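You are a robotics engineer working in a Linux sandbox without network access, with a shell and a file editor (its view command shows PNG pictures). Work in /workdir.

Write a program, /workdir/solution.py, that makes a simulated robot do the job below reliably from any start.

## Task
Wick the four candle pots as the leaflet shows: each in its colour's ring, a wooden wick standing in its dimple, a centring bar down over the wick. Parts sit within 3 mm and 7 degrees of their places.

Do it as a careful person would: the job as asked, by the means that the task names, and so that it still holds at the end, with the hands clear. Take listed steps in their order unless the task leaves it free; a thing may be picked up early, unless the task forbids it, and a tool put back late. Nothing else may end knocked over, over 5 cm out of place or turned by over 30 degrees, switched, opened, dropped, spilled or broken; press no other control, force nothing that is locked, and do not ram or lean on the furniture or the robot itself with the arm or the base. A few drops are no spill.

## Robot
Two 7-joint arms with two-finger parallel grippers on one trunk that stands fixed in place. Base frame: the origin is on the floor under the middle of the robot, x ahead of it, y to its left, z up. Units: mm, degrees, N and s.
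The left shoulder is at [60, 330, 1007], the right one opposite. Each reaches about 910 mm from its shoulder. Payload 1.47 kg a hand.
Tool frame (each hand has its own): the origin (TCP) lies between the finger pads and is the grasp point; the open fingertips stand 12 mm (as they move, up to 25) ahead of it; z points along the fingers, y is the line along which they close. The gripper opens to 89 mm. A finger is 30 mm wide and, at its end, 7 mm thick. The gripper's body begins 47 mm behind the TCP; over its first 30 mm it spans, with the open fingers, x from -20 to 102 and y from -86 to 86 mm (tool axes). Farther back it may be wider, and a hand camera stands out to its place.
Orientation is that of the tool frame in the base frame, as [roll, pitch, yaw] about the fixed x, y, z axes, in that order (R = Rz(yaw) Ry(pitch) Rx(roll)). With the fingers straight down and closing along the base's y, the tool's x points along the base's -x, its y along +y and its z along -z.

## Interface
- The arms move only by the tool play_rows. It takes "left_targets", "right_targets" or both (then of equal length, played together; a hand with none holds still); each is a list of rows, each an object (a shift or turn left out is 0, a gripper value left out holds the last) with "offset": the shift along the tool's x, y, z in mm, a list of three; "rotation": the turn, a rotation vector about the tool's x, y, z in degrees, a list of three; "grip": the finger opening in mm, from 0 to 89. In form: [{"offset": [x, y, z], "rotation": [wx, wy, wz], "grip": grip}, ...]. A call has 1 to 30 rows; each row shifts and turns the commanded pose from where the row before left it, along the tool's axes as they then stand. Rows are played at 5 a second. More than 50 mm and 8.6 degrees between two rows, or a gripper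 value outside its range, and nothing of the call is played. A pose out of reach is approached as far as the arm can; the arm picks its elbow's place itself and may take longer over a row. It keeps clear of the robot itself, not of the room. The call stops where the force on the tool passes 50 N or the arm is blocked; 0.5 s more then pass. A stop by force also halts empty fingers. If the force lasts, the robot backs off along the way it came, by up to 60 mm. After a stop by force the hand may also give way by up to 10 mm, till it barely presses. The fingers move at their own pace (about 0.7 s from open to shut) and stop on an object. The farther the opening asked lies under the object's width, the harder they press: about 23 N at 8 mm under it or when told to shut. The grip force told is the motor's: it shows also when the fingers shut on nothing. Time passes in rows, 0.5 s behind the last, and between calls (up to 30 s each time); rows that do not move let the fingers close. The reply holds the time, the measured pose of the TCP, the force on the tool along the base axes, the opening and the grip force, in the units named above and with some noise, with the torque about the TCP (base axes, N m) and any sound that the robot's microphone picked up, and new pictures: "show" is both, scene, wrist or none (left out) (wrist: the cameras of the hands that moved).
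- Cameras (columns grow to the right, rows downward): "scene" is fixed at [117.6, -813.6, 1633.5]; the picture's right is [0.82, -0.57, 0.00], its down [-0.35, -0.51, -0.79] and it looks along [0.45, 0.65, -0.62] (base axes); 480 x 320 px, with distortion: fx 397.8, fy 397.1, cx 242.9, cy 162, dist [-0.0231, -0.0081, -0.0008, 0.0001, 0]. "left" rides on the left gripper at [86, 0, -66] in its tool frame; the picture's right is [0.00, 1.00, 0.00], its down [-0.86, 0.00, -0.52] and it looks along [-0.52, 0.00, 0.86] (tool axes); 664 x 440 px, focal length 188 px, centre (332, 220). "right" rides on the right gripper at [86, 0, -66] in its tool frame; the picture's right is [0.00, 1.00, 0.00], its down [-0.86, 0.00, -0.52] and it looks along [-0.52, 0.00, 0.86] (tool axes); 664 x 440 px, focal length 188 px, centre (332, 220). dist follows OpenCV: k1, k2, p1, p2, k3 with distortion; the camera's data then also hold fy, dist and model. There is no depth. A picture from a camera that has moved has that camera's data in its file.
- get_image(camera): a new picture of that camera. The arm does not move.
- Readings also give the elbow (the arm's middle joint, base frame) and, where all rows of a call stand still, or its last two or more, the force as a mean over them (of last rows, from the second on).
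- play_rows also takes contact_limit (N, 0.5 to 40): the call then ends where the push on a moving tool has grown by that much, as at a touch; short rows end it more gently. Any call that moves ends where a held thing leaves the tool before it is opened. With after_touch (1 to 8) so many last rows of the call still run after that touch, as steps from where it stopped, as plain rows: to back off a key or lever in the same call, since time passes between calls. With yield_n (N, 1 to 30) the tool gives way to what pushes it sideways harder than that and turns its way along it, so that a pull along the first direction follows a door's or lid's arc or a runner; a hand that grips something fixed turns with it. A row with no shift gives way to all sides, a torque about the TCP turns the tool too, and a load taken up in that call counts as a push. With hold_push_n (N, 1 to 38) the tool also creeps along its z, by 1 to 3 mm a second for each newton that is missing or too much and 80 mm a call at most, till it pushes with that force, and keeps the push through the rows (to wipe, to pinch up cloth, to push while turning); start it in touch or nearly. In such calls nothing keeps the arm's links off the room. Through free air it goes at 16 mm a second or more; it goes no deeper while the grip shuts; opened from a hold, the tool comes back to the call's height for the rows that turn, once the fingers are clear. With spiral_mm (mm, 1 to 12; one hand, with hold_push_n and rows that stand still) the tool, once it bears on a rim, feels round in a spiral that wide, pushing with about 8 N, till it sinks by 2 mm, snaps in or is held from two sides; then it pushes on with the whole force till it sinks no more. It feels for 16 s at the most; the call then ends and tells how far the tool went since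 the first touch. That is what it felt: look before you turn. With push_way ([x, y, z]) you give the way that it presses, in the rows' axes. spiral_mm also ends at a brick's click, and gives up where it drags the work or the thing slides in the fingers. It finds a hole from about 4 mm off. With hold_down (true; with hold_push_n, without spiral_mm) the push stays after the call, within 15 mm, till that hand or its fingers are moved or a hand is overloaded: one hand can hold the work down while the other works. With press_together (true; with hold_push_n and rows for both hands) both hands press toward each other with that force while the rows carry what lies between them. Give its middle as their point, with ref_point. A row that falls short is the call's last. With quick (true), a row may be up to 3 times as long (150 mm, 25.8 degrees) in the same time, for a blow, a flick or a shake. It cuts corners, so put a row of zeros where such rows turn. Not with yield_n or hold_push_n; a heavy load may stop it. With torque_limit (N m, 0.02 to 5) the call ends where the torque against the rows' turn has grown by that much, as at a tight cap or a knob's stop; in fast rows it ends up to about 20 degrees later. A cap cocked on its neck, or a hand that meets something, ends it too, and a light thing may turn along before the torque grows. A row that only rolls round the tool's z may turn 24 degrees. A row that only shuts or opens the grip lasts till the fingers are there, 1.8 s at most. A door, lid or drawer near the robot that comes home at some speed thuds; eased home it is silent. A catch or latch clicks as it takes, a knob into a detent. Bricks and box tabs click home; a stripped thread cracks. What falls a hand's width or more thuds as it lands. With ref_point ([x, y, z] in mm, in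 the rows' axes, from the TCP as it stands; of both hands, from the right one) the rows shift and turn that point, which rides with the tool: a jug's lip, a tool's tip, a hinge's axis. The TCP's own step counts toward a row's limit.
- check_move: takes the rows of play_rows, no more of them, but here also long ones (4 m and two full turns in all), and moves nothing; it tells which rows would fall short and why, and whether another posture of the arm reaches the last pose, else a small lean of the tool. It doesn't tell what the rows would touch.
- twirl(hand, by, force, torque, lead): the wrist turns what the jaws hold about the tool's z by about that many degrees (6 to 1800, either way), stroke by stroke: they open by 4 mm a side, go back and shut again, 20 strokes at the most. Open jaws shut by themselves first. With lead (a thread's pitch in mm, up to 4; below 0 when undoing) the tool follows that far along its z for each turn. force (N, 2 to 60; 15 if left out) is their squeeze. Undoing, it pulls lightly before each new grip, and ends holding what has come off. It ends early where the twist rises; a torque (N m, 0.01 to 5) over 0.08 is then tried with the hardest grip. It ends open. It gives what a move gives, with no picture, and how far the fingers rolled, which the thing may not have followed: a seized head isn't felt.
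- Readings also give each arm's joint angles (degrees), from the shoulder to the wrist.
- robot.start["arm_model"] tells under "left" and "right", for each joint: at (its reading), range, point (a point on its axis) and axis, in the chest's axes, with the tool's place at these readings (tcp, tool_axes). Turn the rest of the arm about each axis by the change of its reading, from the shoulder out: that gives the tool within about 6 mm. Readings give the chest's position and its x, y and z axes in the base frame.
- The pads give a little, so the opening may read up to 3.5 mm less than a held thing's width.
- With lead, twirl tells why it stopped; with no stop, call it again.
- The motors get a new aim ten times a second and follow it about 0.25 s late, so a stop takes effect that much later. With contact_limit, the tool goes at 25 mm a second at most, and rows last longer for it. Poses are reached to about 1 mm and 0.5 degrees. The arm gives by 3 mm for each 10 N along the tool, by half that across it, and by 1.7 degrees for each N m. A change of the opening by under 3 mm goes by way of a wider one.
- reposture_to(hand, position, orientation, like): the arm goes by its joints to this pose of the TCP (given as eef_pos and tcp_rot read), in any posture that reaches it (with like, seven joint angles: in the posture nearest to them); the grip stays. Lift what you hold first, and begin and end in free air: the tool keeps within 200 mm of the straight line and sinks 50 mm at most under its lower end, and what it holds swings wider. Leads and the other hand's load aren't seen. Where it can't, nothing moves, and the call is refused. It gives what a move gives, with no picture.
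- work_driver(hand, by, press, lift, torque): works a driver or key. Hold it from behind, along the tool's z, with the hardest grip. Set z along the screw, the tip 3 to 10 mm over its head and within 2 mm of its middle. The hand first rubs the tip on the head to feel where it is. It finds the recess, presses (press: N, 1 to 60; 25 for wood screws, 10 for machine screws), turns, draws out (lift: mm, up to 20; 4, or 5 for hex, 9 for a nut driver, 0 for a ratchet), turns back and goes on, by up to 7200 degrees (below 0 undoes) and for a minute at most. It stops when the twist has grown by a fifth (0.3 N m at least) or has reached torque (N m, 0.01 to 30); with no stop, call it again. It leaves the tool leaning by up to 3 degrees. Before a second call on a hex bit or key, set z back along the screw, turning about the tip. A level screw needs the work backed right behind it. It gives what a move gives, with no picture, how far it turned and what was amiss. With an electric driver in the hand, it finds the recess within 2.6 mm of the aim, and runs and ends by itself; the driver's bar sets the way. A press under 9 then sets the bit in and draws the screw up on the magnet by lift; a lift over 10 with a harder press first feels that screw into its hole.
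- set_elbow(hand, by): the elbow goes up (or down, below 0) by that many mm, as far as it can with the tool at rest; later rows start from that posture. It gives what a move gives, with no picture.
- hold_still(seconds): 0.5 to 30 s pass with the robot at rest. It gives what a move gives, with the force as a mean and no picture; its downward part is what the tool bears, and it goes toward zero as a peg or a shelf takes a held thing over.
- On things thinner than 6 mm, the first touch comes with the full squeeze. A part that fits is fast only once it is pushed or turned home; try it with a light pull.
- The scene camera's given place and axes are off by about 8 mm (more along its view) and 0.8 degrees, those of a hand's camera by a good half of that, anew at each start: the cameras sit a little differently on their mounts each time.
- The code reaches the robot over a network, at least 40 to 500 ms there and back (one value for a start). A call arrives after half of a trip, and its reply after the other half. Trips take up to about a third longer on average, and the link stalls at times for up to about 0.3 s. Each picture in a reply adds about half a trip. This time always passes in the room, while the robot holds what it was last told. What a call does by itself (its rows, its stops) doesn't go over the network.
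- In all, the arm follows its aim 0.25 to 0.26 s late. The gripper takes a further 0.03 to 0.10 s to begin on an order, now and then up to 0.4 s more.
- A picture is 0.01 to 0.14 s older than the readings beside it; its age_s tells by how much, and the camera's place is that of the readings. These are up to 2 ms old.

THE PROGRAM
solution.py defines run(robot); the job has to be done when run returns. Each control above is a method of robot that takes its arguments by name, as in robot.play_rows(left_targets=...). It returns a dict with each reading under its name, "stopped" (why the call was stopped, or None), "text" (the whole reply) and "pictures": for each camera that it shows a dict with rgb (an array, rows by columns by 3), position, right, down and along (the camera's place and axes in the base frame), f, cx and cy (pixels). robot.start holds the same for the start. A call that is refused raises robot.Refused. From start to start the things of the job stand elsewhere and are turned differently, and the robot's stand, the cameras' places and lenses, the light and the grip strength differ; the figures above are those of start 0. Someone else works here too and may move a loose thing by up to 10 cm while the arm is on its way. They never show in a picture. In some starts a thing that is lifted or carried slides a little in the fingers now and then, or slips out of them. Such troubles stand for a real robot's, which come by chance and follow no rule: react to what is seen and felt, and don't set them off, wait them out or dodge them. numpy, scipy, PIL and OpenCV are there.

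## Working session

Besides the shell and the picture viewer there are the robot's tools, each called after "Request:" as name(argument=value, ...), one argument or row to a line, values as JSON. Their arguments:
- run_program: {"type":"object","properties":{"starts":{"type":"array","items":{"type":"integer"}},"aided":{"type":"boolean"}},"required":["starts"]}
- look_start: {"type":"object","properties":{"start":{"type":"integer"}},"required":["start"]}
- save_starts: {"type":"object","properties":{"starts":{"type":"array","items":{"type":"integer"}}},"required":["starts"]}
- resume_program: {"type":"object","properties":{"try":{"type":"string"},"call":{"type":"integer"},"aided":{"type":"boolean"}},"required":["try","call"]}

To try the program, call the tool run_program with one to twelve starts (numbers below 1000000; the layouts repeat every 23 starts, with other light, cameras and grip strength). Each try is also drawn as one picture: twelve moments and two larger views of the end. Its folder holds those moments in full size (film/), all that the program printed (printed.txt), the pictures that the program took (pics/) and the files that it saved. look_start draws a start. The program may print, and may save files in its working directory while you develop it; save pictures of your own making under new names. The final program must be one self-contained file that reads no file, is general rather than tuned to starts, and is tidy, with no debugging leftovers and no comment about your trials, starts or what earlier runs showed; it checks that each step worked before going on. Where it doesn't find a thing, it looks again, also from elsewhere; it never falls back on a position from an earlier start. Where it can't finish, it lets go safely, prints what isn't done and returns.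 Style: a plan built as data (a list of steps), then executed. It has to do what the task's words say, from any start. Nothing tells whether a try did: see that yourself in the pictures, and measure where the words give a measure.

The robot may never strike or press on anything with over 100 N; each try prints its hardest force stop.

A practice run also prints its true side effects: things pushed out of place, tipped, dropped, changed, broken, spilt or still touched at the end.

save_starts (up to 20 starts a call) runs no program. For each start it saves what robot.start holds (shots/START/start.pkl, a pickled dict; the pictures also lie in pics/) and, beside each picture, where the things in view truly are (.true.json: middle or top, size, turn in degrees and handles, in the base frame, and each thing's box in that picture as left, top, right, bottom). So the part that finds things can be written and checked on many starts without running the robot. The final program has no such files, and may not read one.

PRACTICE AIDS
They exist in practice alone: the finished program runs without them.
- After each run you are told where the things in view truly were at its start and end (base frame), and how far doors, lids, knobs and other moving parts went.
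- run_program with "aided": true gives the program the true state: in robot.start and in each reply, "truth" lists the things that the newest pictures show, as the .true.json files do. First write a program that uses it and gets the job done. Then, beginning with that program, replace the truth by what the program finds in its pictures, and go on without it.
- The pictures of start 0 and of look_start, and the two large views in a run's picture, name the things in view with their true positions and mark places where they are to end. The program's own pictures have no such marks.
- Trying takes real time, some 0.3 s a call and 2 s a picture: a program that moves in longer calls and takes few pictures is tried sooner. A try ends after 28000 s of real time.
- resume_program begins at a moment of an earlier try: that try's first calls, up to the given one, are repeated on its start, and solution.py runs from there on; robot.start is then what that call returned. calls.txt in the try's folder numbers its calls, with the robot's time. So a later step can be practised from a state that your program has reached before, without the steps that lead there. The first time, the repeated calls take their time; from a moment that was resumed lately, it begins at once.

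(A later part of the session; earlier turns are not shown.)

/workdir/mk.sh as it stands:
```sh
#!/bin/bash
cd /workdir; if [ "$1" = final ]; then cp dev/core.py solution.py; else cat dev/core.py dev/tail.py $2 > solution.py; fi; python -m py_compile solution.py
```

```bash
cd /workdir && sed -n 420,820p dev/core.py
```

```text
def rack_shape(filled=()):
    """The rack, with pots in the rings of some colours."""
    edges, body = box_edges(np.array([0, -5, 6]), np.array([165, 47, 6]), 0.3, 16), []
    for colour in COLOURS:
        at = ring_place(colour)
        if colour in filled:
            edges += circle_edges(34.3, 21, 0, True, 1, at) + rim_edges(at + UP * 12)
        else:
            edges += circle_edges(34.3, 21, 1, True, 1, at) + circle_edges(29, 18, 1, False, 0.5, at)
        body.append(round_points(29.5, 34.3, 20, 21) + at)
    body += [box_points(((-165, 165), (-52, 42), (z, z)), 1.4) for z in (0, 12)]
    return Shape(edges, {colour: ring_points(32, 20, 12) + ring_place(colour) for colour in COLOURS}, body, 8)


# height: of the part; seat: of its base over the counter when seated; hover: lift that clears its seat;
# slack: how high over its seat it may be let go; lean: the hand's preferred lean; edge: least edge score that
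# counts as seen; rests: the turns in which it lies still, each with the yaws that look different.
Kind = namedtuple("Kind", "name height seat hover slack lean edge rests")
UPRIGHT, UPSIDE_DOWN, HALF_TURN = np.eye(3), rot(X * 180), np.arange(0, 180, 15)
KINDS = {
    "rack": Kind("rack", 21, 0, 0, 0, 0, 0.27, [(UPRIGHT, range(0, 360, 10))]),
    "pot": Kind("pot", 50, 12, 17, 7.5, 25, 0.36,
                [(UPRIGHT, [0]), (rot(-Y * 90), HALF_TURN[:6]), (rot(-Y * 90), HALF_TURN[6:]), (UPSIDE_DOWN, [0])]),
    "wick": Kind("wick", 72, 17, 54, 9, 15, 0.24,
                 [(UPRIGHT, [0]), (rot(-Y * 96.3), HALF_TURN), (rot(-Y * 96.3), HALF_TURN + 180)]),
    "bar": Kind("bar", 14, 57, 37, 7.5, 25, 0.33,
                [(UPRIGHT, HALF_TURN), (rot(-Y * 90) @ rot(UP * 90), HALF_TURN), (UPSIDE_DOWN, HALF_TURN)]),
}

# How far round its seat a part is looked for (shift, spin), and how far its top may be off (sideways, upward).
SEAT_CHECKS = {"pot": ((6, 6, 8), (12, 12, 0), 2.7, 4.5), "wick": ((3, 3, 3), (14, 14, 0), 4, 3),
               "bar": ((6, 6, 8), (12, 12, 14), 2.7, 2.7)}


class Part:
    def __init__(self, kind, shape, colour=None):
        self.kind, self.shape, self.colour = KINDS[kind], shape, colour
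        self.shape_from_above = pot_shape(colour, from_above=True) if kind == "pot" else shape
        self.name = f"{colour} {kind}" if colour else kind
        self.pose = None                     # where it was last seen
        self.doubted = True                  # it has to be looked for before it is handled
        self.setbacks = 0

    @property
    def top(self):
        return self.pose @ (UP * self.kind.height)

    @property
    def middle(self):
        return self.pose @ self.shape.middle

    @property
    def fallen(self):
        return self.pose.tilt > 45

    def suits(self, kind, colour):
        return self.kind.name == kind and self.colour in (None, colour)

    def shows_in(self, fit, spare=0.0):
        """Whether a fit is good enough to be this part; a bar that is not upright has fewer clear edges."""
        return fit.edge > self.kind.edge + spare - 0.08 * (self.kind.name == "bar" and fit.pose.tilt > 45)

    def distance(self, pose):
        """How far its points lie, at the most, from where they would lie in another pose."""
        return np.linalg.norm(self.pose @ self.shape.skin - pose @ self.shape.skin, axis=1).max()

    def grips(self):
        """Ways to take the part as it lies: (hand pose, width between the fingers, whether it can be seated so)."""
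        pose, axis = self.pose, self.pose.turn[:, 2]
        if self.kind.name == "bar":
            pad, holds = (0, 0), ((1, 20, 0, True), (1, 20, -16, False), (1, 20, 16, False), (0, 74, 0, False))
            ways = [(side * pose.turn[:, i], width, pose @ np.array([along, 0, 9.5]), final)
                    for i, width, along, final in holds for side in (1, -1) if abs(pose.turn[2, i]) < 0.5]
        else:
            width, height, pad = {"pot": (56, 25 + 11 * axis[2], (0, 12)),
                                  "wick": (8, 40 + 20 * ramp(axis[2], 0, 0.6), (4, 5))}[self.kind.name]
            heights = [height, height + 7] if 15 < pose.tilt < 60 else [height]
            ways = [(frame(axis, way)[:, 1], width, pose @ (UP * height), True)
                    for height in heights for way in ring_points(1, 0, 36) if abs(way @ axis) < 0.13]
        floor = (pose @ self.shape.body)[:, 2].min() + 2.6
        for (closing, width, pinch, final), lean in itertools.product(ways, range(-40, 56, 5)):
            turn = frame(normed(closing * closing[2] - UP), closing) @ rot(Y * lean)
            tip, corners = fingertip(width), grid([-15, 15], [0], [fingertip(width)]) @ turn[2]
            tcp = pinch - turn @ [pad[0], 0, tip - pad[1]]
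            if width == 74 and self.fallen:  # midway between the fingertips' corners, to be turned over
                tcp = pinch - turn[:, 2] * tip
                tcp -= turn[:, 2] * (floor - 0.5 - tcp[2] - corners.min()) / -turn[2, 2]
            elif self.kind.name == "bar" or tcp[2] + corners.min() < floor:
                tcp = pinch - turn @ [-15 * np.clip(lean / 35, -1, 1), 0, tip]
                tcp[2] = floor - corners.min()
            yield Pose(tcp, turn), width, final

    def held_by(self, hand):
        """Its pose in a hand whose closing fingers have centred and squared it."""
        held = hand.inverse() @ self.pose
        if self.kind.name == "bar":
            axis = held.turn[:, abs(held.turn[1]).argmax()]
            square = Y * np.sign(axis[1])
        else:
            axis = held.turn[:, 2]
            square = normed(axis * [1, 0, 1])
        held = held.turned(np.degrees(np.cross(axis, square)), held @ self.shape.middle)
        return held.shifted(-Y * held.place[1])


# ---------------------------------------------------------------------------------------- planning

class Relief:
    """Height map of the things on the counter, widened by several margins."""
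    MARGINS, CELL, CORNER, SIZE = (1.5, 3, 4.5, 7.5, 15), 1.5, np.array([350, -800]), (440, 860)

    def __init__(self, bodies):
        heights = np.full(self.SIZE, COUNTER, "f")
        for points in bodies:
            np.maximum.at(heights, self.cells(points), points[:, 2])
        self.maps = [cv2.dilate(heights, cv2.getStructuringElement(cv2.MORPH_ELLIPSE, (round(2 * m / self.CELL) + 1,) * 2))
                     for m in self.MARGINS]

    def cells(self, points):
        return tuple(((points[:, :2] - self.CORNER) / self.CELL).round().astype(int).clip(0, np.array(self.SIZE) - 1).T)

    def margin(self, points):
        """Sideways room round these points and all the way up from them."""
        cells = self.cells(points)
        return max([m for m, heights in zip(self.MARGINS, self.maps) if (points[:, 2] > heights[cells] + 1).all()] + [0])

    def lift(self, points):
        """How far these points must rise to pass over everything with the widest margin."""
        return (self.maps[-1][self.cells(points)] - points[:, 2]).max()


# A place to set a part down: where its base goes, the way its axis points, the ways the fingers may close,
# the tilts that it tolerates (about axes across and along that closing), and the ring's colour if it is a seat.
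Site = namedtuple("Site", "place axis closings tilts seat")
# The hand hovers at entry, comes straight down and ends at pose.
Release = namedtuple("Release", "merit site closing entry pose")
Grip = namedtuple("Grip", "merit arm pose width final")


def open_for(width):
    return width + (12 if width > 10 else 18)


def merit(arm, hand, opening, relief, headroom):
    """How well a hand pose suits, or -inf where it is out of reach or cramped."""
    stretch, heading = arm.stretch(hand.shifted(UP * headroom)), arm.heading(hand.turn) * arm.sign
    if stretch > REACH or not -135 < heading < 150 or hand.turn[2, 2] > -0.5:
        return -np.inf
    margin = relief.margin(hand @ hand_points(opening))
    return min(margin, 7.5) - 0.1 * max(stretch - 625, 0) - 0.015 * abs(heading - 10) if margin else -np.inf


def best_release(arm, part, held, width, sites, relief):
    """The best way to set down at one of some sites a part that lies so in the hand, or None."""
    options, in_hand, pivot = [], frame(held.turn[:, 2], Y).T, part.kind.height / 2
    for site in sites:
        hover, threaded = part.kind.hover if site.seat else 15, bool(site.seat) and part.kind.name == "bar"
        cost = 0 if site.seat else 0.006 * level_distance(site.place, part.pose.place)
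        for closing, tilt in itertools.product(site.closings, site.tilts):
            square = frame(site.axis, closing)
            pose, level = (Pose(site.place + site.axis * pivot - turn @ (held @ (UP * pivot)), turn)
                           for turn in (square @ rot(tilt) @ in_hand, square @ in_hand))
            value = merit(arm, pose, width + LET_GO, relief, 8 if threaded else hover) - 0.5 * np.linalg.norm(tilt)
            if value == -np.inf or part.kind.name == "bar" and abs((pose @ held).turn[2, 0]) > 0.5:
                continue
            # A bar that is far out goes onto its wick with the hand turned to the front, and is then swung in line.
            for twist in range(0, 91 if threaded else 1, 5):
                entry = level.turned(-UP * twist * np.sign(arm.heading(pose.turn)), site.place) if threaded else pose
                if arm.stretch(entry.shifted(UP * hover)) <= REACH - 4 * threaded:
                    options.append(Release(value - cost - 0.02 * twist, site, closing, entry.shifted(UP * hover), pose))
                    break
    return max(options, key=lambda option: option.merit, default=None)


# ------------------------------------------------------------------------------------------ moving

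class Arm:
    def __init__(self, robot, side):
        self.robot, self.side, self.sign = robot, side, 1 if side == "right" else -1
        self.shoulder = np.add(robot.start["chest position"], robot.start["arm_model"][side]["point"][0])
        self.clear = hand_pose(480, -260 * self.sign, 1220, 0, 10)
        self.mount = self.wood = None        # the camera's calibration
        self.part = None                     # what it holds
        self.taken = self.held = None        # how that lay in the hand when it was taken, and how it lies now
        self.width = 0
        self.read(robot.start)

    def read(self, reply):
        turn = Rotation.from_euler("xyz", reply[f"{self.side}_tcp_rot"], degrees=True).as_matrix()
        self.pose, self.opening = Pose(reply[f"{self.side}_eef_pos"], turn), reply[f"{self.side}_gripper_width"]
        self.force = np.array(reply.get(f"{self.side}_mean force", reply[f"{self.side}_wrist_force"]))
        self.reply = reply

    def heading(self, turn):
        """The hand's heading, unwound the way this wrist can turn."""
        return ((np.degrees(np.arctan2(turn[0, 1], -turn[1, 1])) * self.sign + 165) % 360 - 165) * self.sign

    def stretch(self, hand):
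        """How far the arm must extend for a hand pose."""
        z = hand.turn[:, 2]
        wrist = hand.place - 247 * z - self.shoulder
        return np.hypot(wrist @ z, np.linalg.norm(wrist - (wrist @ z) * z) - 76)

    def within_reach(self, hand):
        back = normed((self.shoulder - hand.place) * [1, 1, 0])
        for _ in range(100):
            if self.stretch(hand) > REACH:
                hand = hand.shifted(4 * back)
        return hand

    def path(self, start, end, pace=36):
        """Poses along a straight way for the hand, or for what it holds, drawn in where it would be out of reach."""
        pivot = self.held @ self.part.shape.middle if self.part else np.zeros(3)
        h0, h1 = self.heading(start.turn), self.heading(end.turn)
        first = rot(-UP * h0) @ start.turn
        tilt, way = rotvec(rot(-UP * h1) @ end.turn @ first.T), end @ pivot - start @ pivot
        count = int(np.ceil(max(np.linalg.norm(way) / pace, np.linalg.norm(abs(tilt) + UP * abs(h1 - h0)) / 8, 1)))
        turns = [(t, rot(UP * (h0 + (h1 - h0) * t)) @ rot(tilt * t) @ first) for t in np.arange(1, count) / count]
        poses = [start, *(self.within_reach(Pose(start @ pivot + way * t - turn @ pivot, turn)) for t, turn in turns), end]
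        too_long = any(np.linalg.norm(a.place - b.place) > 48 for a, b in zip(poses, poses[1:]))
        return self.path(start, end, pace / 2) if too_long and pace > 4 else poses

    def play(self, rows, **options):
        self.read(self.robot.play_rows(**{f"{self.side}_targets": rows}, **options))
        if self.part and self.opening < self.width - 4.5:
            raise Setback(f"the {self.part_with().name} slipped out of the fingers")

    def part_with(self):
        """Note that the held part stays behind here."""
        part, self.part = self.part, None
        part.pose = self.pose @ self.held
        return part

    def near(self, hand, distance=6):
        off = self.pose.inverse() @ hand
        return np.linalg.norm(off.place) < distance and np.linalg.norm(rotvec(off.turn)) < 4

    def move(self, hand, grip=None, guard=None, pace=36, again=True):
        """Go to a pose. With a guard (N), go gently and tell whether a touch ended the move."""
        poses = self.path(self.pose, hand, 4 if guard else pace)
        steps = [a.inverse() @ b for a, b in zip(poses, poses[1:])]
        rows = [{"offset": step.place.tolist(), "rotation": rotvec(step.turn).tolist()} for step in steps]
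        if grip is not None:
            rows[0]["grip"] = float(grip)
        for k in range(0, len(rows), 30):
            self.play(rows[k:k + 30], **({"contact_limit": guard} if guard else {}))
            if self.reply["stopped"]:
                break
        stopped = self.reply["stopped"]
        if self.near(hand) or guard and stopped:
            return bool(stopped)
        if stopped or not again:
            raise Setback(f"the {self.side} arm fell short: {stopped or 'out of reach'}")
        return self.move(hand, grip, guard, pace, again=False)

    def aim(self, hand):
        """Correct the small error that a move leaves."""
        for _ in range(3):
            if level_distance(self.pose.place, hand.place) > 0.5 or abs(self.pose.place[2] - hand.place[2]) > 1.5:
                self.move(hand)

    def set_fingers(self, opening):
        self.play([{"grip": float(opening)}, {"offset": [0, 0, 0]}])

    def look(self):
        self.play([{"offset": [0, 0, 0]}] * 2, show="wrist")
        view = View(self.reply["pictures"][self.side], self.pose, self.opening)
        if self.mount is not None:
            view.mount(self.mount)
            view.analyse(self.wood)
        return view

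    def travel(self, hand, height=TRAVEL_HEIGHT, grip=None):
        """Up to a height, across, and down to a pose."""
        if self.pose.place[2] < height - 3:
            self.move(self.within_reach(self.pose.at_height(height)))
        if hand.place[2] < height - 3:
            self.move(self.within_reach(hand.at_height(height)), grip)
        self.move(hand, grip)

    def rise(self):
        self.move(self.within_reach(self.pose.at_height(max(self.pose.place[2], TRAVEL_HEIGHT))))

    def straighten(self):
        """Go by the joints into a plain posture, high over the counter's edge."""
        orientation = Rotation.from_matrix(self.clear.turn).as_euler("xyz", degrees=True)
        self.read(self.robot.reposture_to(hand=self.side, position=self.clear.place.tolist(),
                                          orientation=orientation.tolist(), like=[10, 0, 0, 90, 0, 80, 10]))

    def unwind(self):
        """Straighten the arm if one of its rolling joints has wound towards its end."""
        rolls = np.abs(self.reply[f"{self.side}_joint angles"][::2])
        if rolls.max() > 168:
            self.straighten()
        elif rolls[0] > 100:
            self.travel(self.clear, 1130)
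            self.straighten()


# ----------------------------------------------------------------------------------------- the job

class Job:
    def __init__(self, robot):
        self.robot = robot
        self.right, self.left = Arm(robot, "right"), Arm(robot, "left")
        self.arm = self.right                # the arm that is over the counter
        self.rack = Part("rack", rack_shape())
        wick, bar = wick_shape(), bar_shape()
        self.parts = [part for colour in COLOURS
                      for part in (Part("pot", pot_shape(colour), colour), Part("wick", wick), Part("bar", bar))]
        self.clutter = np.zeros((0, 3))      # points on top of the things that are no part of the job
        self.seated = {}                     # (kind, colour) -> part
        self.blocked = []                    # hand poses of the grips that failed

    def relief(self, *without):
        things = [part for part in [self.rack] + self.parts if part.pose and part not in without]
        return Relief([part.pose @ part.shape.body for part in things] + [self.clutter])

    def relief_at(self, part, seat):
        """What the hand must keep off as it sets a part down; with a bar, the fingertips dip into the seat's pot."""
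        return self.relief(part, part.kind.name == "bar" and self.seated.get(("pot", seat)))

    def withdraw(self):
        for pose in WAY_OUT[self.arm.side]:
            self.arm.travel(hand_pose(*pose))

    def use(self, arm):
        if arm is not self.arm:
            self.withdraw()
            self.arm = arm
            for pose in WAY_OUT[arm.side][-2::-1]:
                arm.move(hand_pose(*pose))
        if arm.mount is None:
            self.overview()

    # Finding things.

    def obstruct(self, views, part, shun_its_like=False):
        """Tell the views which known things may hide this part, and which must not be mistaken for it."""
        arm, known = self.arm, [other for other in self.parts if other is not part and not other.doubted]
        for view in views:
            bodies, eye = [view.hand @ arm.held @ arm.part.shape.body] if arm.part not in (None, part) else [], view.camera.place
            for other in known:
                nearness = 0.1 if shun_its_like and other.shape is part.shape else 1
                bodies.append(eye + (other.pose @ other.shape.body - eye) * nearness)
            view.obstruct(bodies)

    def views_from(self, poses):
        arm, views = self.arm, []
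        height = TRAVEL_HEIGHT + (arm.part.kind.height if arm.part else 0)
        for pose in poses:
            arm.travel(arm.within_reach(pose.at_height(max(height, pose.place[2]))), height, None if arm.part else 89)
            views.append(arm.look())
        return views

    def overview(self, shift=0):
        """Views of the whole work area; the first ones of a camera also calibrate it."""
        arm = self.arm
        views = self.views_from([hand_pose(*pose).shifted(shift) for pose in SURVEY[arm.side]])
        if arm.mount is None:
            arm.mount, arm.wood = mount_error(views), np.median([view.usual_chroma() for view in views], 0)
            for view in views:
                view.analyse(arm.wood)
        return views

    def views_round(self, place, offsets=((-70, -55), (-30, 0), (-70, 55))):
        x, y = np.clip(place[:2], (520, -600), (780, 220))
        heading = 15 * self.arm.sign
        return self.views_from([hand_pose(x, y, 0, heading, 30).shifted(rot(UP * heading) @ [a, b, 0]) for a, b in offsets])

    def identify(self, part, views, area, rests=1, heights=(0,), count=12):
        """Give the part, and its like that are not yet found, the best matches that no known part explains."""
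        shape, like = part.shape, [other for other in self.parts if other is not part and other.shape is part.shape]
        if part is not self.rack:
            self.obstruct(views, part, shun_its_like=True)
        fits = [fit for (turn, yaws), z in itertools.product(part.kind.rests[:rests], heights)
                for fit in shape.search(views, area, turn, yaws, COUNTER + z, count)]

        def unexplained():
            known = [other.middle for other in like + [part] if not other.doubted]
            return sorted((fit for fit in fits if all(np.linalg.norm(fit.pose @ shape.middle - k) > 14 for k in known)),
                          key=lambda fit: -fit.score)

        if rests > 1:
            askew = [shape.fit(fit.pose, views, (10, 10, 10), (40, 40, 20)) for fit in unexplained()[:6]]
            askew = [shape.fit(fit.pose, views, (4, 4, 4), (12, 12, 12)) for fit in askew]
            fits += [fit._replace(edge=fit.edge - 0.04) for fit in askew]
        for wanted in [part] + [other for other in like if not other.pose]:
            for fit in unexplained():
                if part.shows_in(fit, 0.06) and fit.colour > 0.4:
                    self.update(wanted, fit.pose)
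                    break
        return not part.doubted

    def update(self, part, pose):
        if part is self.rack and part.pose:
            if part.distance(pose) < 2:
                pose = part.pose
            for rider in self.seated.values():
                rider.pose = pose @ part.pose.inverse() @ rider.pose
```

```bash
cd /workdir && sed -n 820,1300p dev/core.py
```

```text
                rider.pose = pose @ part.pose.inverse() @ rider.pose
        part.pose, part.doubted = pose, False

    def find(self, part):
        """Look for a part round where it was last, then all over the counter."""
        rests, part.doubted = len(part.kind.rests), True
        for offsets in (((-70, -55), (-30, 0), (-70, 55)), ((-20, 70), (-100, 0), (-20, -70))) if part.pose else ():
            middle = part.middle
            views, area = self.views_round(middle, offsets), (middle[:2] - 140, middle[:2] + 140)
            if self.identify(part, views, area, rests, (0,) if part is self.rack else (0, 18, 62), 5):
                break
        else:
            if not self.arm.part:
                self.use(self.right)
            shift = 35 * unit(100 * part.setbacks - 70) + 10 * UP
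            if not self.identify(part, self.overview(shift), WORK_AREA, rests):
                part.pose = part.pose if part is self.rack else None
                raise Setback(f"the {part.name} is nowhere to be seen")
        if 20 < part.pose.tilt < 160:
            axis = unit(np.degrees(np.arctan2(*part.pose.turn[1::-1, 2])))
            poses = [hand_pose(*(part.middle + way * axis - 20 * X), 15 * self.arm.sign, 30) for way in (140, 0, -140)]
            self.tell_ends(part, self.views_from(poses))

    def tell_ends(self, part, views):
        """Settle which way round a part lies or leans, from views along it; from above both ways look alike."""
        centre, across = part.pose @ (UP * part.kind.height / 2), normed(np.cross(part.pose.turn[:, 2], UP))
        self.obstruct(views, part, shun_its_like=True)
        starts = [part.pose.turned(180 * about, centre) for about in (0 * UP, UP, across)]
        fits = [part.shape.fit(start, views, (9, 9, 9), (10, 10, 10), stiffness=0.002) for start in starts]
        part.pose = max(fits, key=lambda fit: fit.score).pose

    def map_clutter(self, views):
        """Take as clutter, 75 mm high, every patch past which no view sees wood and that no part explains."""
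        xs, ys = np.arange(600, 900, Relief.CELL), np.arange(-680, 380, Relief.CELL)
        self.clutter = self.clutter[:0]
        spots, relief = grid(xs, ys, [COUNTER + 36]), self.relief()
        away = np.array([level_distance(spots, view.camera.place) + 1000 * (1 - view.free[view.pixels(spots)])
                         for view in views])
        steep = away < away.min(0) + 80
        bare = np.any(steep & [view.bare[view.pixels(spots)] for view in views], 0)
        covered = (away.min(0) < 1000) & ~bare & (relief.maps[-1][relief.cells(spots)] == COUNTER)
        covered = cv2.morphologyEx(covered.reshape(len(xs), -1).astype("u1"), cv2.MORPH_OPEN, np.ones((21, 21)))
        self.clutter = spots[cv2.dilate(covered, np.ones((9, 9))).ravel() > 0] + UP * 39

    def survey(self):
        if self.rack.pose:
            return True
        self.attempt(self.left.move, hand_pose(*WAY_OUT["left"][-1]))
        self.attempt(self.right.straighten)
        for shift in ((0, 0, 0), (20, 40, 15), (-20, -40, 0)):
            try:
                views = self.overview(np.array(shift))
            except Setback as setback:
                print(f"  {setback}")
                continue
            complete = all([self.identify(part, views, WORK_AREA) for part in [self.rack] + self.parts if part.doubted])
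            self.map_clutter(views)
            if complete:
                break
        return not self.rack.doubted

    # Choosing how to handle a part.

    def seat_site(self, part, colour):
        ring = self.rack.pose @ ring_place(colour)
        under = ring if part.kind.name == "pot" else self.seated["pot", colour].top
        place = np.array([*under[:2], COUNTER + part.kind.seat])
        if part.kind.name != "bar":
            return Site(place, UP, ring_points(1, 0, 36), [0 * X], colour)
        across = self.rack.pose.turn[:, 1]
        return Site(place, UP, [across, -across], [X * roll for roll in range(-8, 9, 2)], colour)

    def spare_sites(self, part, *turns):
        """Bare places near the robot for a part to rest with one of these turns: the nearest, and some farther."""
        relief, room = self.relief(part), np.vstack([ring_points(radius, COUNTER + 2, 24) for radius in (0, 14, 28, 42)])
        spots = [spot for spot in grid(range(550, 660, 25), range(-480, 90, 25), [0]) if relief.margin(room + spot) >= 15]
        spots.sort(key=lambda spot: level_distance(spot, part.middle))
        sites = []
        for (x, y, _), turn in itertools.product(spots[:3] + spots[5::len(spots) // 6 + 1], turns):
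            axis = turn[:, 2]
            closings = ring_points(1, 0, 18) if abs(axis[2]) > 0.9 else [normed(np.cross(axis, up)) for up in (UP, -UP)]
            tilts = [Y * pitch for pitch in ((0, -8, 8) if part.fallen else (0,))]
            sites.append(Site(part.shape.resting(turn, x, y).place, axis, closings, tilts, None))
        return sites

    def ranked_grips(self, arm, part):
        """The grips that this arm can use, the best first."""
        everything, others, grips = self.relief(), self.relief(part), []
        for pose, width, final in part.grips():
            if any(abs(pose.turn - other.turn).max() < 0.15 and level_distance(pose.place, other.place) < 8
                   for other in self.blocked):
                continue
            value = merit(arm, pose, open_for(width), others, 50)
            if value > -np.inf and everything.margin(pose @ hand_points(open_for(width))):
                lean = np.degrees(np.arcsin(pose.turn[2, 0]))
                grips.append(Grip(value - 0.12 * abs(lean - part.kind.lean) - 2 * (not final), arm, pose, width, final))
        return sorted(grips, key=lambda grip: -grip.merit)

    def choose(self, part, colour):
        """A grip and where to go with it: the seat if one move can reach it, else rests that lead towards it."""
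        grips = {arm: self.ranked_grips(arm, part) for arm in (self.right, self.left)}
        seat = [self.seat_site(part, colour)] if colour and not part.fallen else []
        rests = [[UPRIGHT]]
        if part.fallen:
            rests.append([rot(UP * yaw) @ part.kind.rests[1][0] for yaw in (0, 90, -90)])
        if part.pose.tilt > 135:
            rests.append([UPSIDE_DOWN])
        spare = [self.spare_sites(part, *turns) for turns in rests]
        for sites, arm in ((seat, self.right), *itertools.product(spare, grips)):
            options, holds, relief = [], set(), self.relief_at(part, colour if sites is seat else None)
            for grip in grips[arm]:
                held = part.held_by(grip.pose)
                hold = (grip.width, *held.turn[:, 2].round(2), *held.place.round())
                if hold not in holds and (grip.final or sites is not seat):
                    holds.add(hold)
                    release = best_release(arm, part, held, grip.width, sites, relief)
                    options += [(grip.merit + release.merit, grip)] if release else []
            if options:
                return max(options, key=lambda option: option[0])[1], sites
        self.blocked, part.doubted = [], True
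        raise Setback(f"there is no way to take the {part.name} as it lies")

    # Handling.

    def measure(self, part, view):
        """Fit a resting part near where it is believed to be."""
        spin = 8 if part.kind.name in ("bar", "rack") or part.pose.tilt > 15 else 0
        self.obstruct([view], part)
        return part.shape.fit(part.pose, [view], (10, 10, 0), (0, 0, spin), stiffness=0.003)

    def confirm(self, part, view):
        """Measure a resting part anew; tell how far that is from where it was believed to be."""
        fit = self.measure(part, view)
        if not part.shows_in(fit):
            part.doubted = True
            raise Setback(f"the {part.name} is not where it was")
        moved = part.distance(fit.pose)
        self.update(part, fit.pose)
        return moved

    def pick(self, part, grip):
        arm, relative = grip.arm, part.pose.inverse() @ grip.pose
        self.use(arm)
        arm.unwind()
        self.blocked.append(grip.pose)
        arm.travel(grip.pose.shifted(UP * 45 - 10 * unit(arm.heading(grip.pose.turn))), grip=open_for(grip.width))
        if all(self.confirm(part, arm.look()) > 2.5 for _ in range(3)):
            raise Setback(f"the {part.name} does not keep still")
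        hand = part.pose @ relative
        arm.move(hand.shifted(UP * 32))
        arm.aim(hand.shifted(UP * 32))
        if arm.move(hand, guard=4) and arm.pose.place[2] > hand.place[2] + 2:
            part.doubted = True
            raise Setback(f"the hand met something on the way to the {part.name}")
        believed = part.pose
        if self.confirm(part, arm.look()) > 4:
            raise Setback(f"the {part.name} has shifted")
        part.pose, part.doubted = believed, True
        arm.set_fingers(max(grip.width - 9, 0))
        if abs(arm.opening - grip.width) > 4:
            raise Setback(f"the fingers did not close on the {part.name}")
        self.blocked.pop()
        arm.part, arm.width = part, grip.width
        arm.taken = arm.held = part.held_by(arm.pose)
        arm.move(arm.pose.shifted(UP * 20), pace=10)
        if not self.check_hold(arm.look(), 6):
            self.put_back()
            raise Setback(f"the {part.name} slid in the fingers as it was lifted")

    def check_hold(self, view, limit):
        """Measure how the part lies in the fingers; tell whether it is seen there and has slid less than a limit."""
        arm, part = self.arm, self.arm.part
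        shape = part.shape_from_above if arm.held.turn[0, 2] > 0.1 and not part.fallen else part.shape
        stiffness = np.array([0.006, 0.01, 0.002, 0, 0.0035, 0]) + 0.008 * part.fallen
        pad, axes = arm.held.inverse() @ (UP * 18), frame(UP, arm.pose.turn[:, 1])
        fit = shape.fit(arm.pose @ arm.held, [view], (14, 0.5, 14), (0, 25, 0), axes, pad, stiffness)
        arm.held = arm.pose.inverse() @ fit.pose
        slide = np.linalg.norm(arm.held @ shape.skin - arm.taken @ shape.skin, axis=1).max()
        return slide < limit and (part.fallen or part.shows_in(fit, -0.06))

    def carry(self, hand):
        """Take the held part to a hand pose, high enough to pass over what is on the way."""
        arm = self.arm
        relief, start = self.relief(arm.part), arm.pose.at_height(hand.place[2])
        points = np.vstack([hand_points(arm.width), arm.held @ arm.part.shape.body[::23]])
        lift = max(relief.lift(pose @ points) for pose in arm.path(start, hand, 12))
        arm.travel(hand, max(hand.place[2] + max(lift + CLEARANCE, 0), min(arm.pose.place[2], hand.place[2] + 60)))

    def check_rack(self, view):
        """If enough of the rack shows in a view and it is not where it was, find it again."""
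        if view.free[view.pixels(self.rack.pose @ self.rack.shape.skin)].mean() > 0.4:
            fit = self.measure(self.rack, view)
            if not self.rack.shows_in(fit) or self.rack.distance(fit.pose) > 5:
                print("  the rack is not where it was")
                self.find(self.rack)

    def lower(self, release):
        """Bring the held part down from over its site until it bears; tell whether it got all the way."""
        arm, part, site = self.arm, self.arm.part, release.site
        entry, hand = release.entry, release.pose
        if site.seat and part.kind.name == "bar":
            entry = entry.shifted((self.seated["wick", site.seat].top - site.place) * [1, 1, 0])
        arm.move(entry)
        arm.aim(entry)
        above = hand.place[2] + (9 if part.kind.name == "bar" else 11)
        if arm.move(entry.at_height(above), guard=3) or arm.move(hand.at_height(above), guard=4):
            return False
        arm.aim(hand.at_height(above))
        for _ in range(4):
            if not arm.move(arm.pose.at_height(hand.place[2] - 10), guard=3):
                return False
            if arm.pose.place[2] < hand.place[2] + 2 or not site.seat:
                break
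            arm.read(self.robot.hold_still(seconds=0.5))
            sideways = arm.force * [1, 1, 0]
            arm.move(arm.pose.shifted(UP + sideways * 0.8 / max(np.linalg.norm(sideways), 1)))
        return arm.pose.place[2] < hand.place[2] + part.kind.slack

    def set_down(self, sites):
        """Carry the held part to one of these sites and let go of it there; tell whether that could be done."""
        arm, part, seat = self.arm, self.arm.part, sites[0].seat

        def plan(earlier=None):
            now = [self.seat_site(part, seat)] if seat else [earlier.site] if earlier else sites
            if earlier:
                now = [now[0]._replace(closings=[max(now[0].closings, key=lambda closing: closing @ earlier.closing)])]
            return best_release(arm, part, arm.held, arm.width, now, self.relief_at(part, seat))

        def station():
            return arm.within_reach(release.entry.shifted(UP * 14))

        touches, release = 0, plan()
        for arrival in range(6):
            if not release or touches == 3:
                break
            arm.unwind()
            self.carry(station())
            view = arm.look()
            if not self.check_hold(view, 12):
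                raise Setback(f"the {part.name} slid in the fingers on its way")
            if seat and not arrival:
                self.check_rack(view)
            release = plan(release) or plan()
            if not release or not arm.near(station(), 12):
                continue
            if self.lower(release):
                self.let_go()
                arm.move(arm.within_reach(arm.pose.shifted(UP * 12)))
                arm.move(arm.within_reach(release.entry.at_height(max(release.entry.place[2], arm.pose.place[2] + 18))))
                return True
            print(f"  the {part.name} did not come to bear at its place")
            touches += 1
            arm.move(release.entry.at_height(arm.pose.place[2] + 2))
            arm.move(release.entry)
        return False

    def let_go(self):
        self.arm.part_with()
        self.arm.set_fingers(self.arm.width + LET_GO)

    def put_back(self):
        """Lower what the hand holds, straight down until it bears, and let go of it."""
        arm = self.arm
        if arm.part:
            room = (arm.pose @ hand_points(arm.width))[:, 2].min() - COUNTER
            arm.move(arm.pose.shifted(UP * (2 - room)), guard=3)
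            self.let_go()

    def move_aside(self):
        """Bring what the hand holds over a bare place."""
        arm, part = self.arm, self.arm.part
        if part:
            part.pose = arm.pose @ arm.held
            relief = self.relief(part)
            hands = [arm.pose.turned(UP * twist, part.middle).shifted(site.place - part.pose.place + UP * 10)
                     for site in self.spare_sites(part, part.pose.turn) for twist in range(-120, 121, 30)]
            if hands:
                best = max(hands, key=lambda hand: merit(arm, hand, arm.width + LET_GO, relief, 40)
                           - 0.01 * level_distance(hand.place, arm.pose.place))
                arm.move(arm.within_reach(arm.pose.shifted(UP * CLEARANCE)))
                self.carry(best.shifted(UP * 30))

    def sits(self, part, colour, views):
        """Measure a part at its seat, and tell whether it sits well."""
        seat = Pose(self.seat_site(part, colour).place, self.rack.pose.turn)
        shift, spin, side, rise = SEAT_CHECKS[part.kind.name]
        self.obstruct(views, part)
        fit = part.shape.fit(seat, views, shift, spin, seat.turn, np.zeros(3), stiffness=0.003)
        off = fit.pose @ (UP * part.kind.height) - seat @ (UP * part.kind.height)
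        askew = np.linalg.norm(rotvec(fit.pose.turn @ seat.turn.T))
        part.pose, part.doubted = fit.pose, True
        if not part.shows_in(fit):
            print(f"  the {part.name} is not seen at the {colour} ring")
        elif np.hypot(*off[:2]) > side or off[2] > rise or askew > 5.5:
            print(f"  at the {colour} ring the {part.name} is {np.linalg.norm(off):.1f} mm and {askew:.0f} degrees off")
        else:
            part.doubted = False
        return not part.doubted

    def review(self, colour):
        """Look over what is seated at a ring; from the first wrong part up it counts as not seated."""
        views = self.views_round(self.rack.pose @ ring_place(colour), [(-65, -40), (-45, 40)])
        self.check_rack(views[0])
        sound = True
        for kind in STACK:
            part = self.seated.get((kind, colour))
            if part and not (sound := sound and self.sits(part, colour, views)):
                del self.seated[kind, colour]

    def seat(self, kind, colour):
        """Bring a part to its seat and see that it sits there."""
        for _ in range(ATTEMPTS):
            if (kind, colour) in self.seated or not self.rack.pose:
                break
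            if any((below, colour) not in self.seated for below in STACK[:STACK.index(kind)]):
                return False
            part = self.next_part(kind, colour)
            if part.setbacks >= PATIENCE:
                return False
            if self.arm.part or not self.attempt(self.handle, part, colour if part.suits(kind, colour) else None):
                part.setbacks += 1
                self.recover()
        return (kind, colour) in self.seated

    def next_part(self, kind, colour):
        """The part to handle next for a seat: one that is in the way there, else the handiest of those that suit."""
        ring = self.rack.pose @ ring_place(colour)
        loose = [part for part in self.parts if part not in self.seated.values()]
        in_the_way = [part for part in loose if part.pose and level_distance(part.middle, ring) < 45]
        if in_the_way:
            return max(in_the_way, key=lambda part: part.middle[2])
        return min((part for part in loose if part.suits(kind, colour)), key=lambda part: (
            part.setbacks // 3, 0 if part.doubted else 1000 * part.fallen + level_distance(part.middle, ring)))

    def handle(self, part, colour):
        """Make one move with a part: find it, take it off a ring or to a handier place, or seat it at this colour."""
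        for lost in (self.rack, part):
            if lost.doubted:
                return self.find(lost)
        grip, sites = self.choose(part, colour)
        self.pick(part, grip)
        seat, done = sites[0].seat, self.set_down(sites)
        if not done:
            self.recover()
        elif seat and self.sits(part, seat, [self.arm.look()] + self.views_round(sites[0].place, [(-55, 30)])):
            self.seated[part.kind.name, seat] = part
            self.rack.shape = rack_shape([filled for _, filled in self.seated])
            return True
        if seat:
            self.review(seat)
        return done and not seat

    def recover(self):
        """Get the hand empty and clear after a setback."""
        arm = self.arm
        if not arm.part and arm.opening < 80:
            self.attempt(arm.set_fingers, arm.opening + LET_GO)
        for step in (self.move_aside, self.put_back, arm.rise, arm.unwind):
            self.attempt(step)

    def inspect(self):
        """Look the rack over once more."""
        for colour in COLOURS if self.rack.pose else ():
            self.review(colour)
        return len(self.seated) == len(self.parts)

    def attempt(self, action, *arguments):
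        """Tell whether an action ran through, and was not found wanting."""
        try:
            return action(*arguments) is not False
        except (Setback, self.robot.Refused) as setback:
            print(f"  {setback}")
            return False

    def do(self, action, *arguments):
        done = self.attempt(getattr(self, action), *arguments)
        if not done:
            self.recover()
        print(f"{' '.join([action, *arguments])}: {'done' if done else 'not done'}")
        return done


def run(robot):
    job = Job(robot)
    for _ in range(ROUNDS):
        if all([job.do(*step) for step in PLAN]):
            break
    job.do("withdraw")
    missing = [f"{kind} at the {colour} ring" for kind in STACK for colour in COLOURS if (kind, colour) not in job.seated]
    print("Not in place: " + ", ".join(missing) if missing else "All four pots are wicked.")
```

```bash
cd /workdir && cat dev/tail.py && cat dev/p.py && ls runs | tail -20 && awk '{ if (length($0) > 120) print FILENAME": "FNR": "length($0) }' dev/core.py
```

```text
# ======================= debug tail (never in the final file)
import pickle as _pk, traceback as _tb
np.set_printoptions(suppress=True, precision=1, linewidth=200)
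_log = open("log.txt", "w"); _ev = open("events.txt", "w"); _D = {"n": 0, "calls": 0, "T": []}
def _L(*a): print(*a, file=_log, flush=True)
_print = print
def print(*a, **k):
    if "file" in k: return _print(*a, **k)
    _print(*a, file=_log, flush=True)
    if not str(a[0]).endswith(": done"):
        _print("[%d]" % _D["calls"], *a, file=_ev, flush=True)
        if str(a[0]).startswith(("All four", "Not in")): _print(*a)
_read = Arm.read
def _r(self, reply):
    _read(self, reply); _D["calls"] += reply is not self.robot.start
    if reply.get("truth"): _D["T"] = reply["truth"]
    extra = [l for l in reply.get("text", "").split("\n") if l and not l.startswith(("left_", "right_", "time", "chest", "stopped", "pictures", "right joints", "left joints", "truth"))]
    s = ""
    if self.part and reply.get("truth"):
        ts = [t for t in reply["truth"] if self.part.kind.name in t["name"] and "tilt" in t]
        if ts:
            c = self.pose @ self.held @ (UP * self.part.kind.height / 2)
            t = min(ts, key=lambda t: np.linalg.norm(t["centre"] - c)); s = "heldErr %s tilt %s" % (t["centre"] - c, t["tilt"])
    _L("   #%d %s t%.1f" % (_D["calls"], self.side[0], reply["time"]), self.pose.place, "h%.0f l%.0f w%.1f" % (self.heading(self.pose.turn), np.degrees(np.arcsin(self.pose.turn[2, 0])), self.opening), "F", self.force, "st%.0f" % self.stretch(self.pose), (reply.get("stopped") or "").replace("the force on the tool changed by as much as was asked", "touch")[:70], s, extra or "", "J", np.round(reply[self.side + "_joint angles"]).astype(int), reply["left_elbow"] if self.side == "left" else "")
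    if _D["calls"] > _D.get("max", 700) and not _D.get("cap"): _D["cap"] = 1; _print("call cap"); import os, sys; sys.stdout.flush(); raise SystemExit
    if any("lean" in e or "sound" in e for e in extra): print(extra)
Arm.read = _r
_look = Arm.look
def _lk(self):
    v = _look(self)
    _pk.dump(dict(pic={k: x for k, x in self.reply["pictures"][self.side].items()}, place=self.pose.place, turn=self.pose.turn, opening=self.opening, mount=self.mount, wood=self.wood, truth=self.reply.get("truth"), call=_D["calls"], side=self.side,
                  held=(self.part.name, self.held.place, self.held.turn) if self.part else None), open("v%04d.pkl" % _D["calls"], "wb"))
    return v
Arm.look = _lk
_fit = Shape.fit
def _f(self, pose, views, shift, spin=(0, 0, 0), *a, **k):
    r = _fit(self, pose, views, shift, spin, *a, **k)
    who = _tb.extract_stack(limit=2)[0].name
    if who != "search": _L("     fit", who, HUES[self.hue[0]] if len(set(self.hue)) == 1 else "rack", len(views), r.pose.place, "d", r.pose @ self.middle - pose @ self.middle, rotvec(r.pose.turn @ pose.turn.T), "e%.2f c%.2f" % (r.edge, r.colour))
    return r
Shape.fit = _f
_choose = Job.choose
def _c(self, part, colour):
    g, s = _choose(self, part, colour)
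    _L("  choose", part.name, part.pose.place, "tilt %.0f" % part.pose.tilt, g.arm.side, "h%.0f l%.0f w%d m%.1f" % (g.arm.heading(g.pose.turn), np.degrees(np.arcsin(g.pose.turn[2, 0])), g.width, g.merit), "->", s[0].place, s[0].seat)
    if not s[0].seat: print("relay", part.name, g.arm.side, "tilt %.0f" % part.pose.tilt)
    return g, s
Job.choose = _c
_update = Job.update
def _u(self, part, pose):
    if part.doubted: _L("     found", part.name, pose.place, "tilt %.0f" % pose.tilt)
    _update(self, part, pose)
Job.update = _u
_straighten = Arm.straighten
def _uw(self):
    j = self.reply[self.side + "_joint angles"]
    _straighten(self)
    if _D["calls"] > 3: print("unwound", j, self.reply[self.side + "_joint angles"][:3])
Arm.straighten = _uw
_ch = Job.check_hold
def _chh(self, view, limit):
    a = self.arm.held; ok = _ch(self, view, limit); b = self.arm.held; m = self.arm.part.shape.middle
    d, r = np.linalg.norm(a @ m - b @ m), np.linalg.norm(rotvec(a.turn.T @ b.turn))
    if d > 3 or r > 4: print("slid %s %.0fmm %.0fdeg" % (self.arm.part.name, d, r))
    return ok
Job.check_hold = _chh
import sys,re,glob
for run in sys.argv[1:]:
  for f in sorted(glob.glob(f'/workdir/runs/{run}*/events.txt')):
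    out=[];last=None;n=0
    for l in open(f):
        m=re.match(r'\[(\d+)\]\s+(.*)',l)
        if not m: continue
        t=m[2].replace('there is no way to take the','NOWAY').replace(' as it lies','').replace(' is not where it was',' GONE').replace(' slipped out of the fingers',' out').replace('the right arm fell short: out of reach','SHORT').replace(' is nowhere to be seen',' UNSEEN').replace('the ','')[:60]
        if t.endswith(' out') and last and last.startswith('DROP'): continue
        if t==last: n+=1; continue
        if n: out[-1]+=f' x{n+1}'
        n=0;last=t; out.append(f'{m[1]} {t}')
    print(f.split('/')[-2],'|','; '.join(out)[:620])
011_start18
011_start19
011_start2
011_start5
011_start6
011_start8
012_start17
012_start18
012_start20
012_start21
012_start22
012_start5
013_start1
013_start17
013_start18
013_start20
013_start21
013_start22
013_start3
013_start5
dev/core.py: 536: 123
dev/core.py: 545: 121
dev/core.py: 639: 123
dev/core.py: 762: 129
dev/core.py: 789: 124
dev/core.py: 894: 121
dev/core.py: 895: 122
dev/core.py: 1208: 122
```

```bash
cd /workdir && ./mk.sh && tail -3 solution.py | cut -c1-100 && grep -c DROP solution.py
```

```text
    if d > 3 or r > 4: print("slid %s %.0fmm %.0fdeg" % (self.arm.part.name, d, r))
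    return ok
Job.check_hold = _chh
0
```

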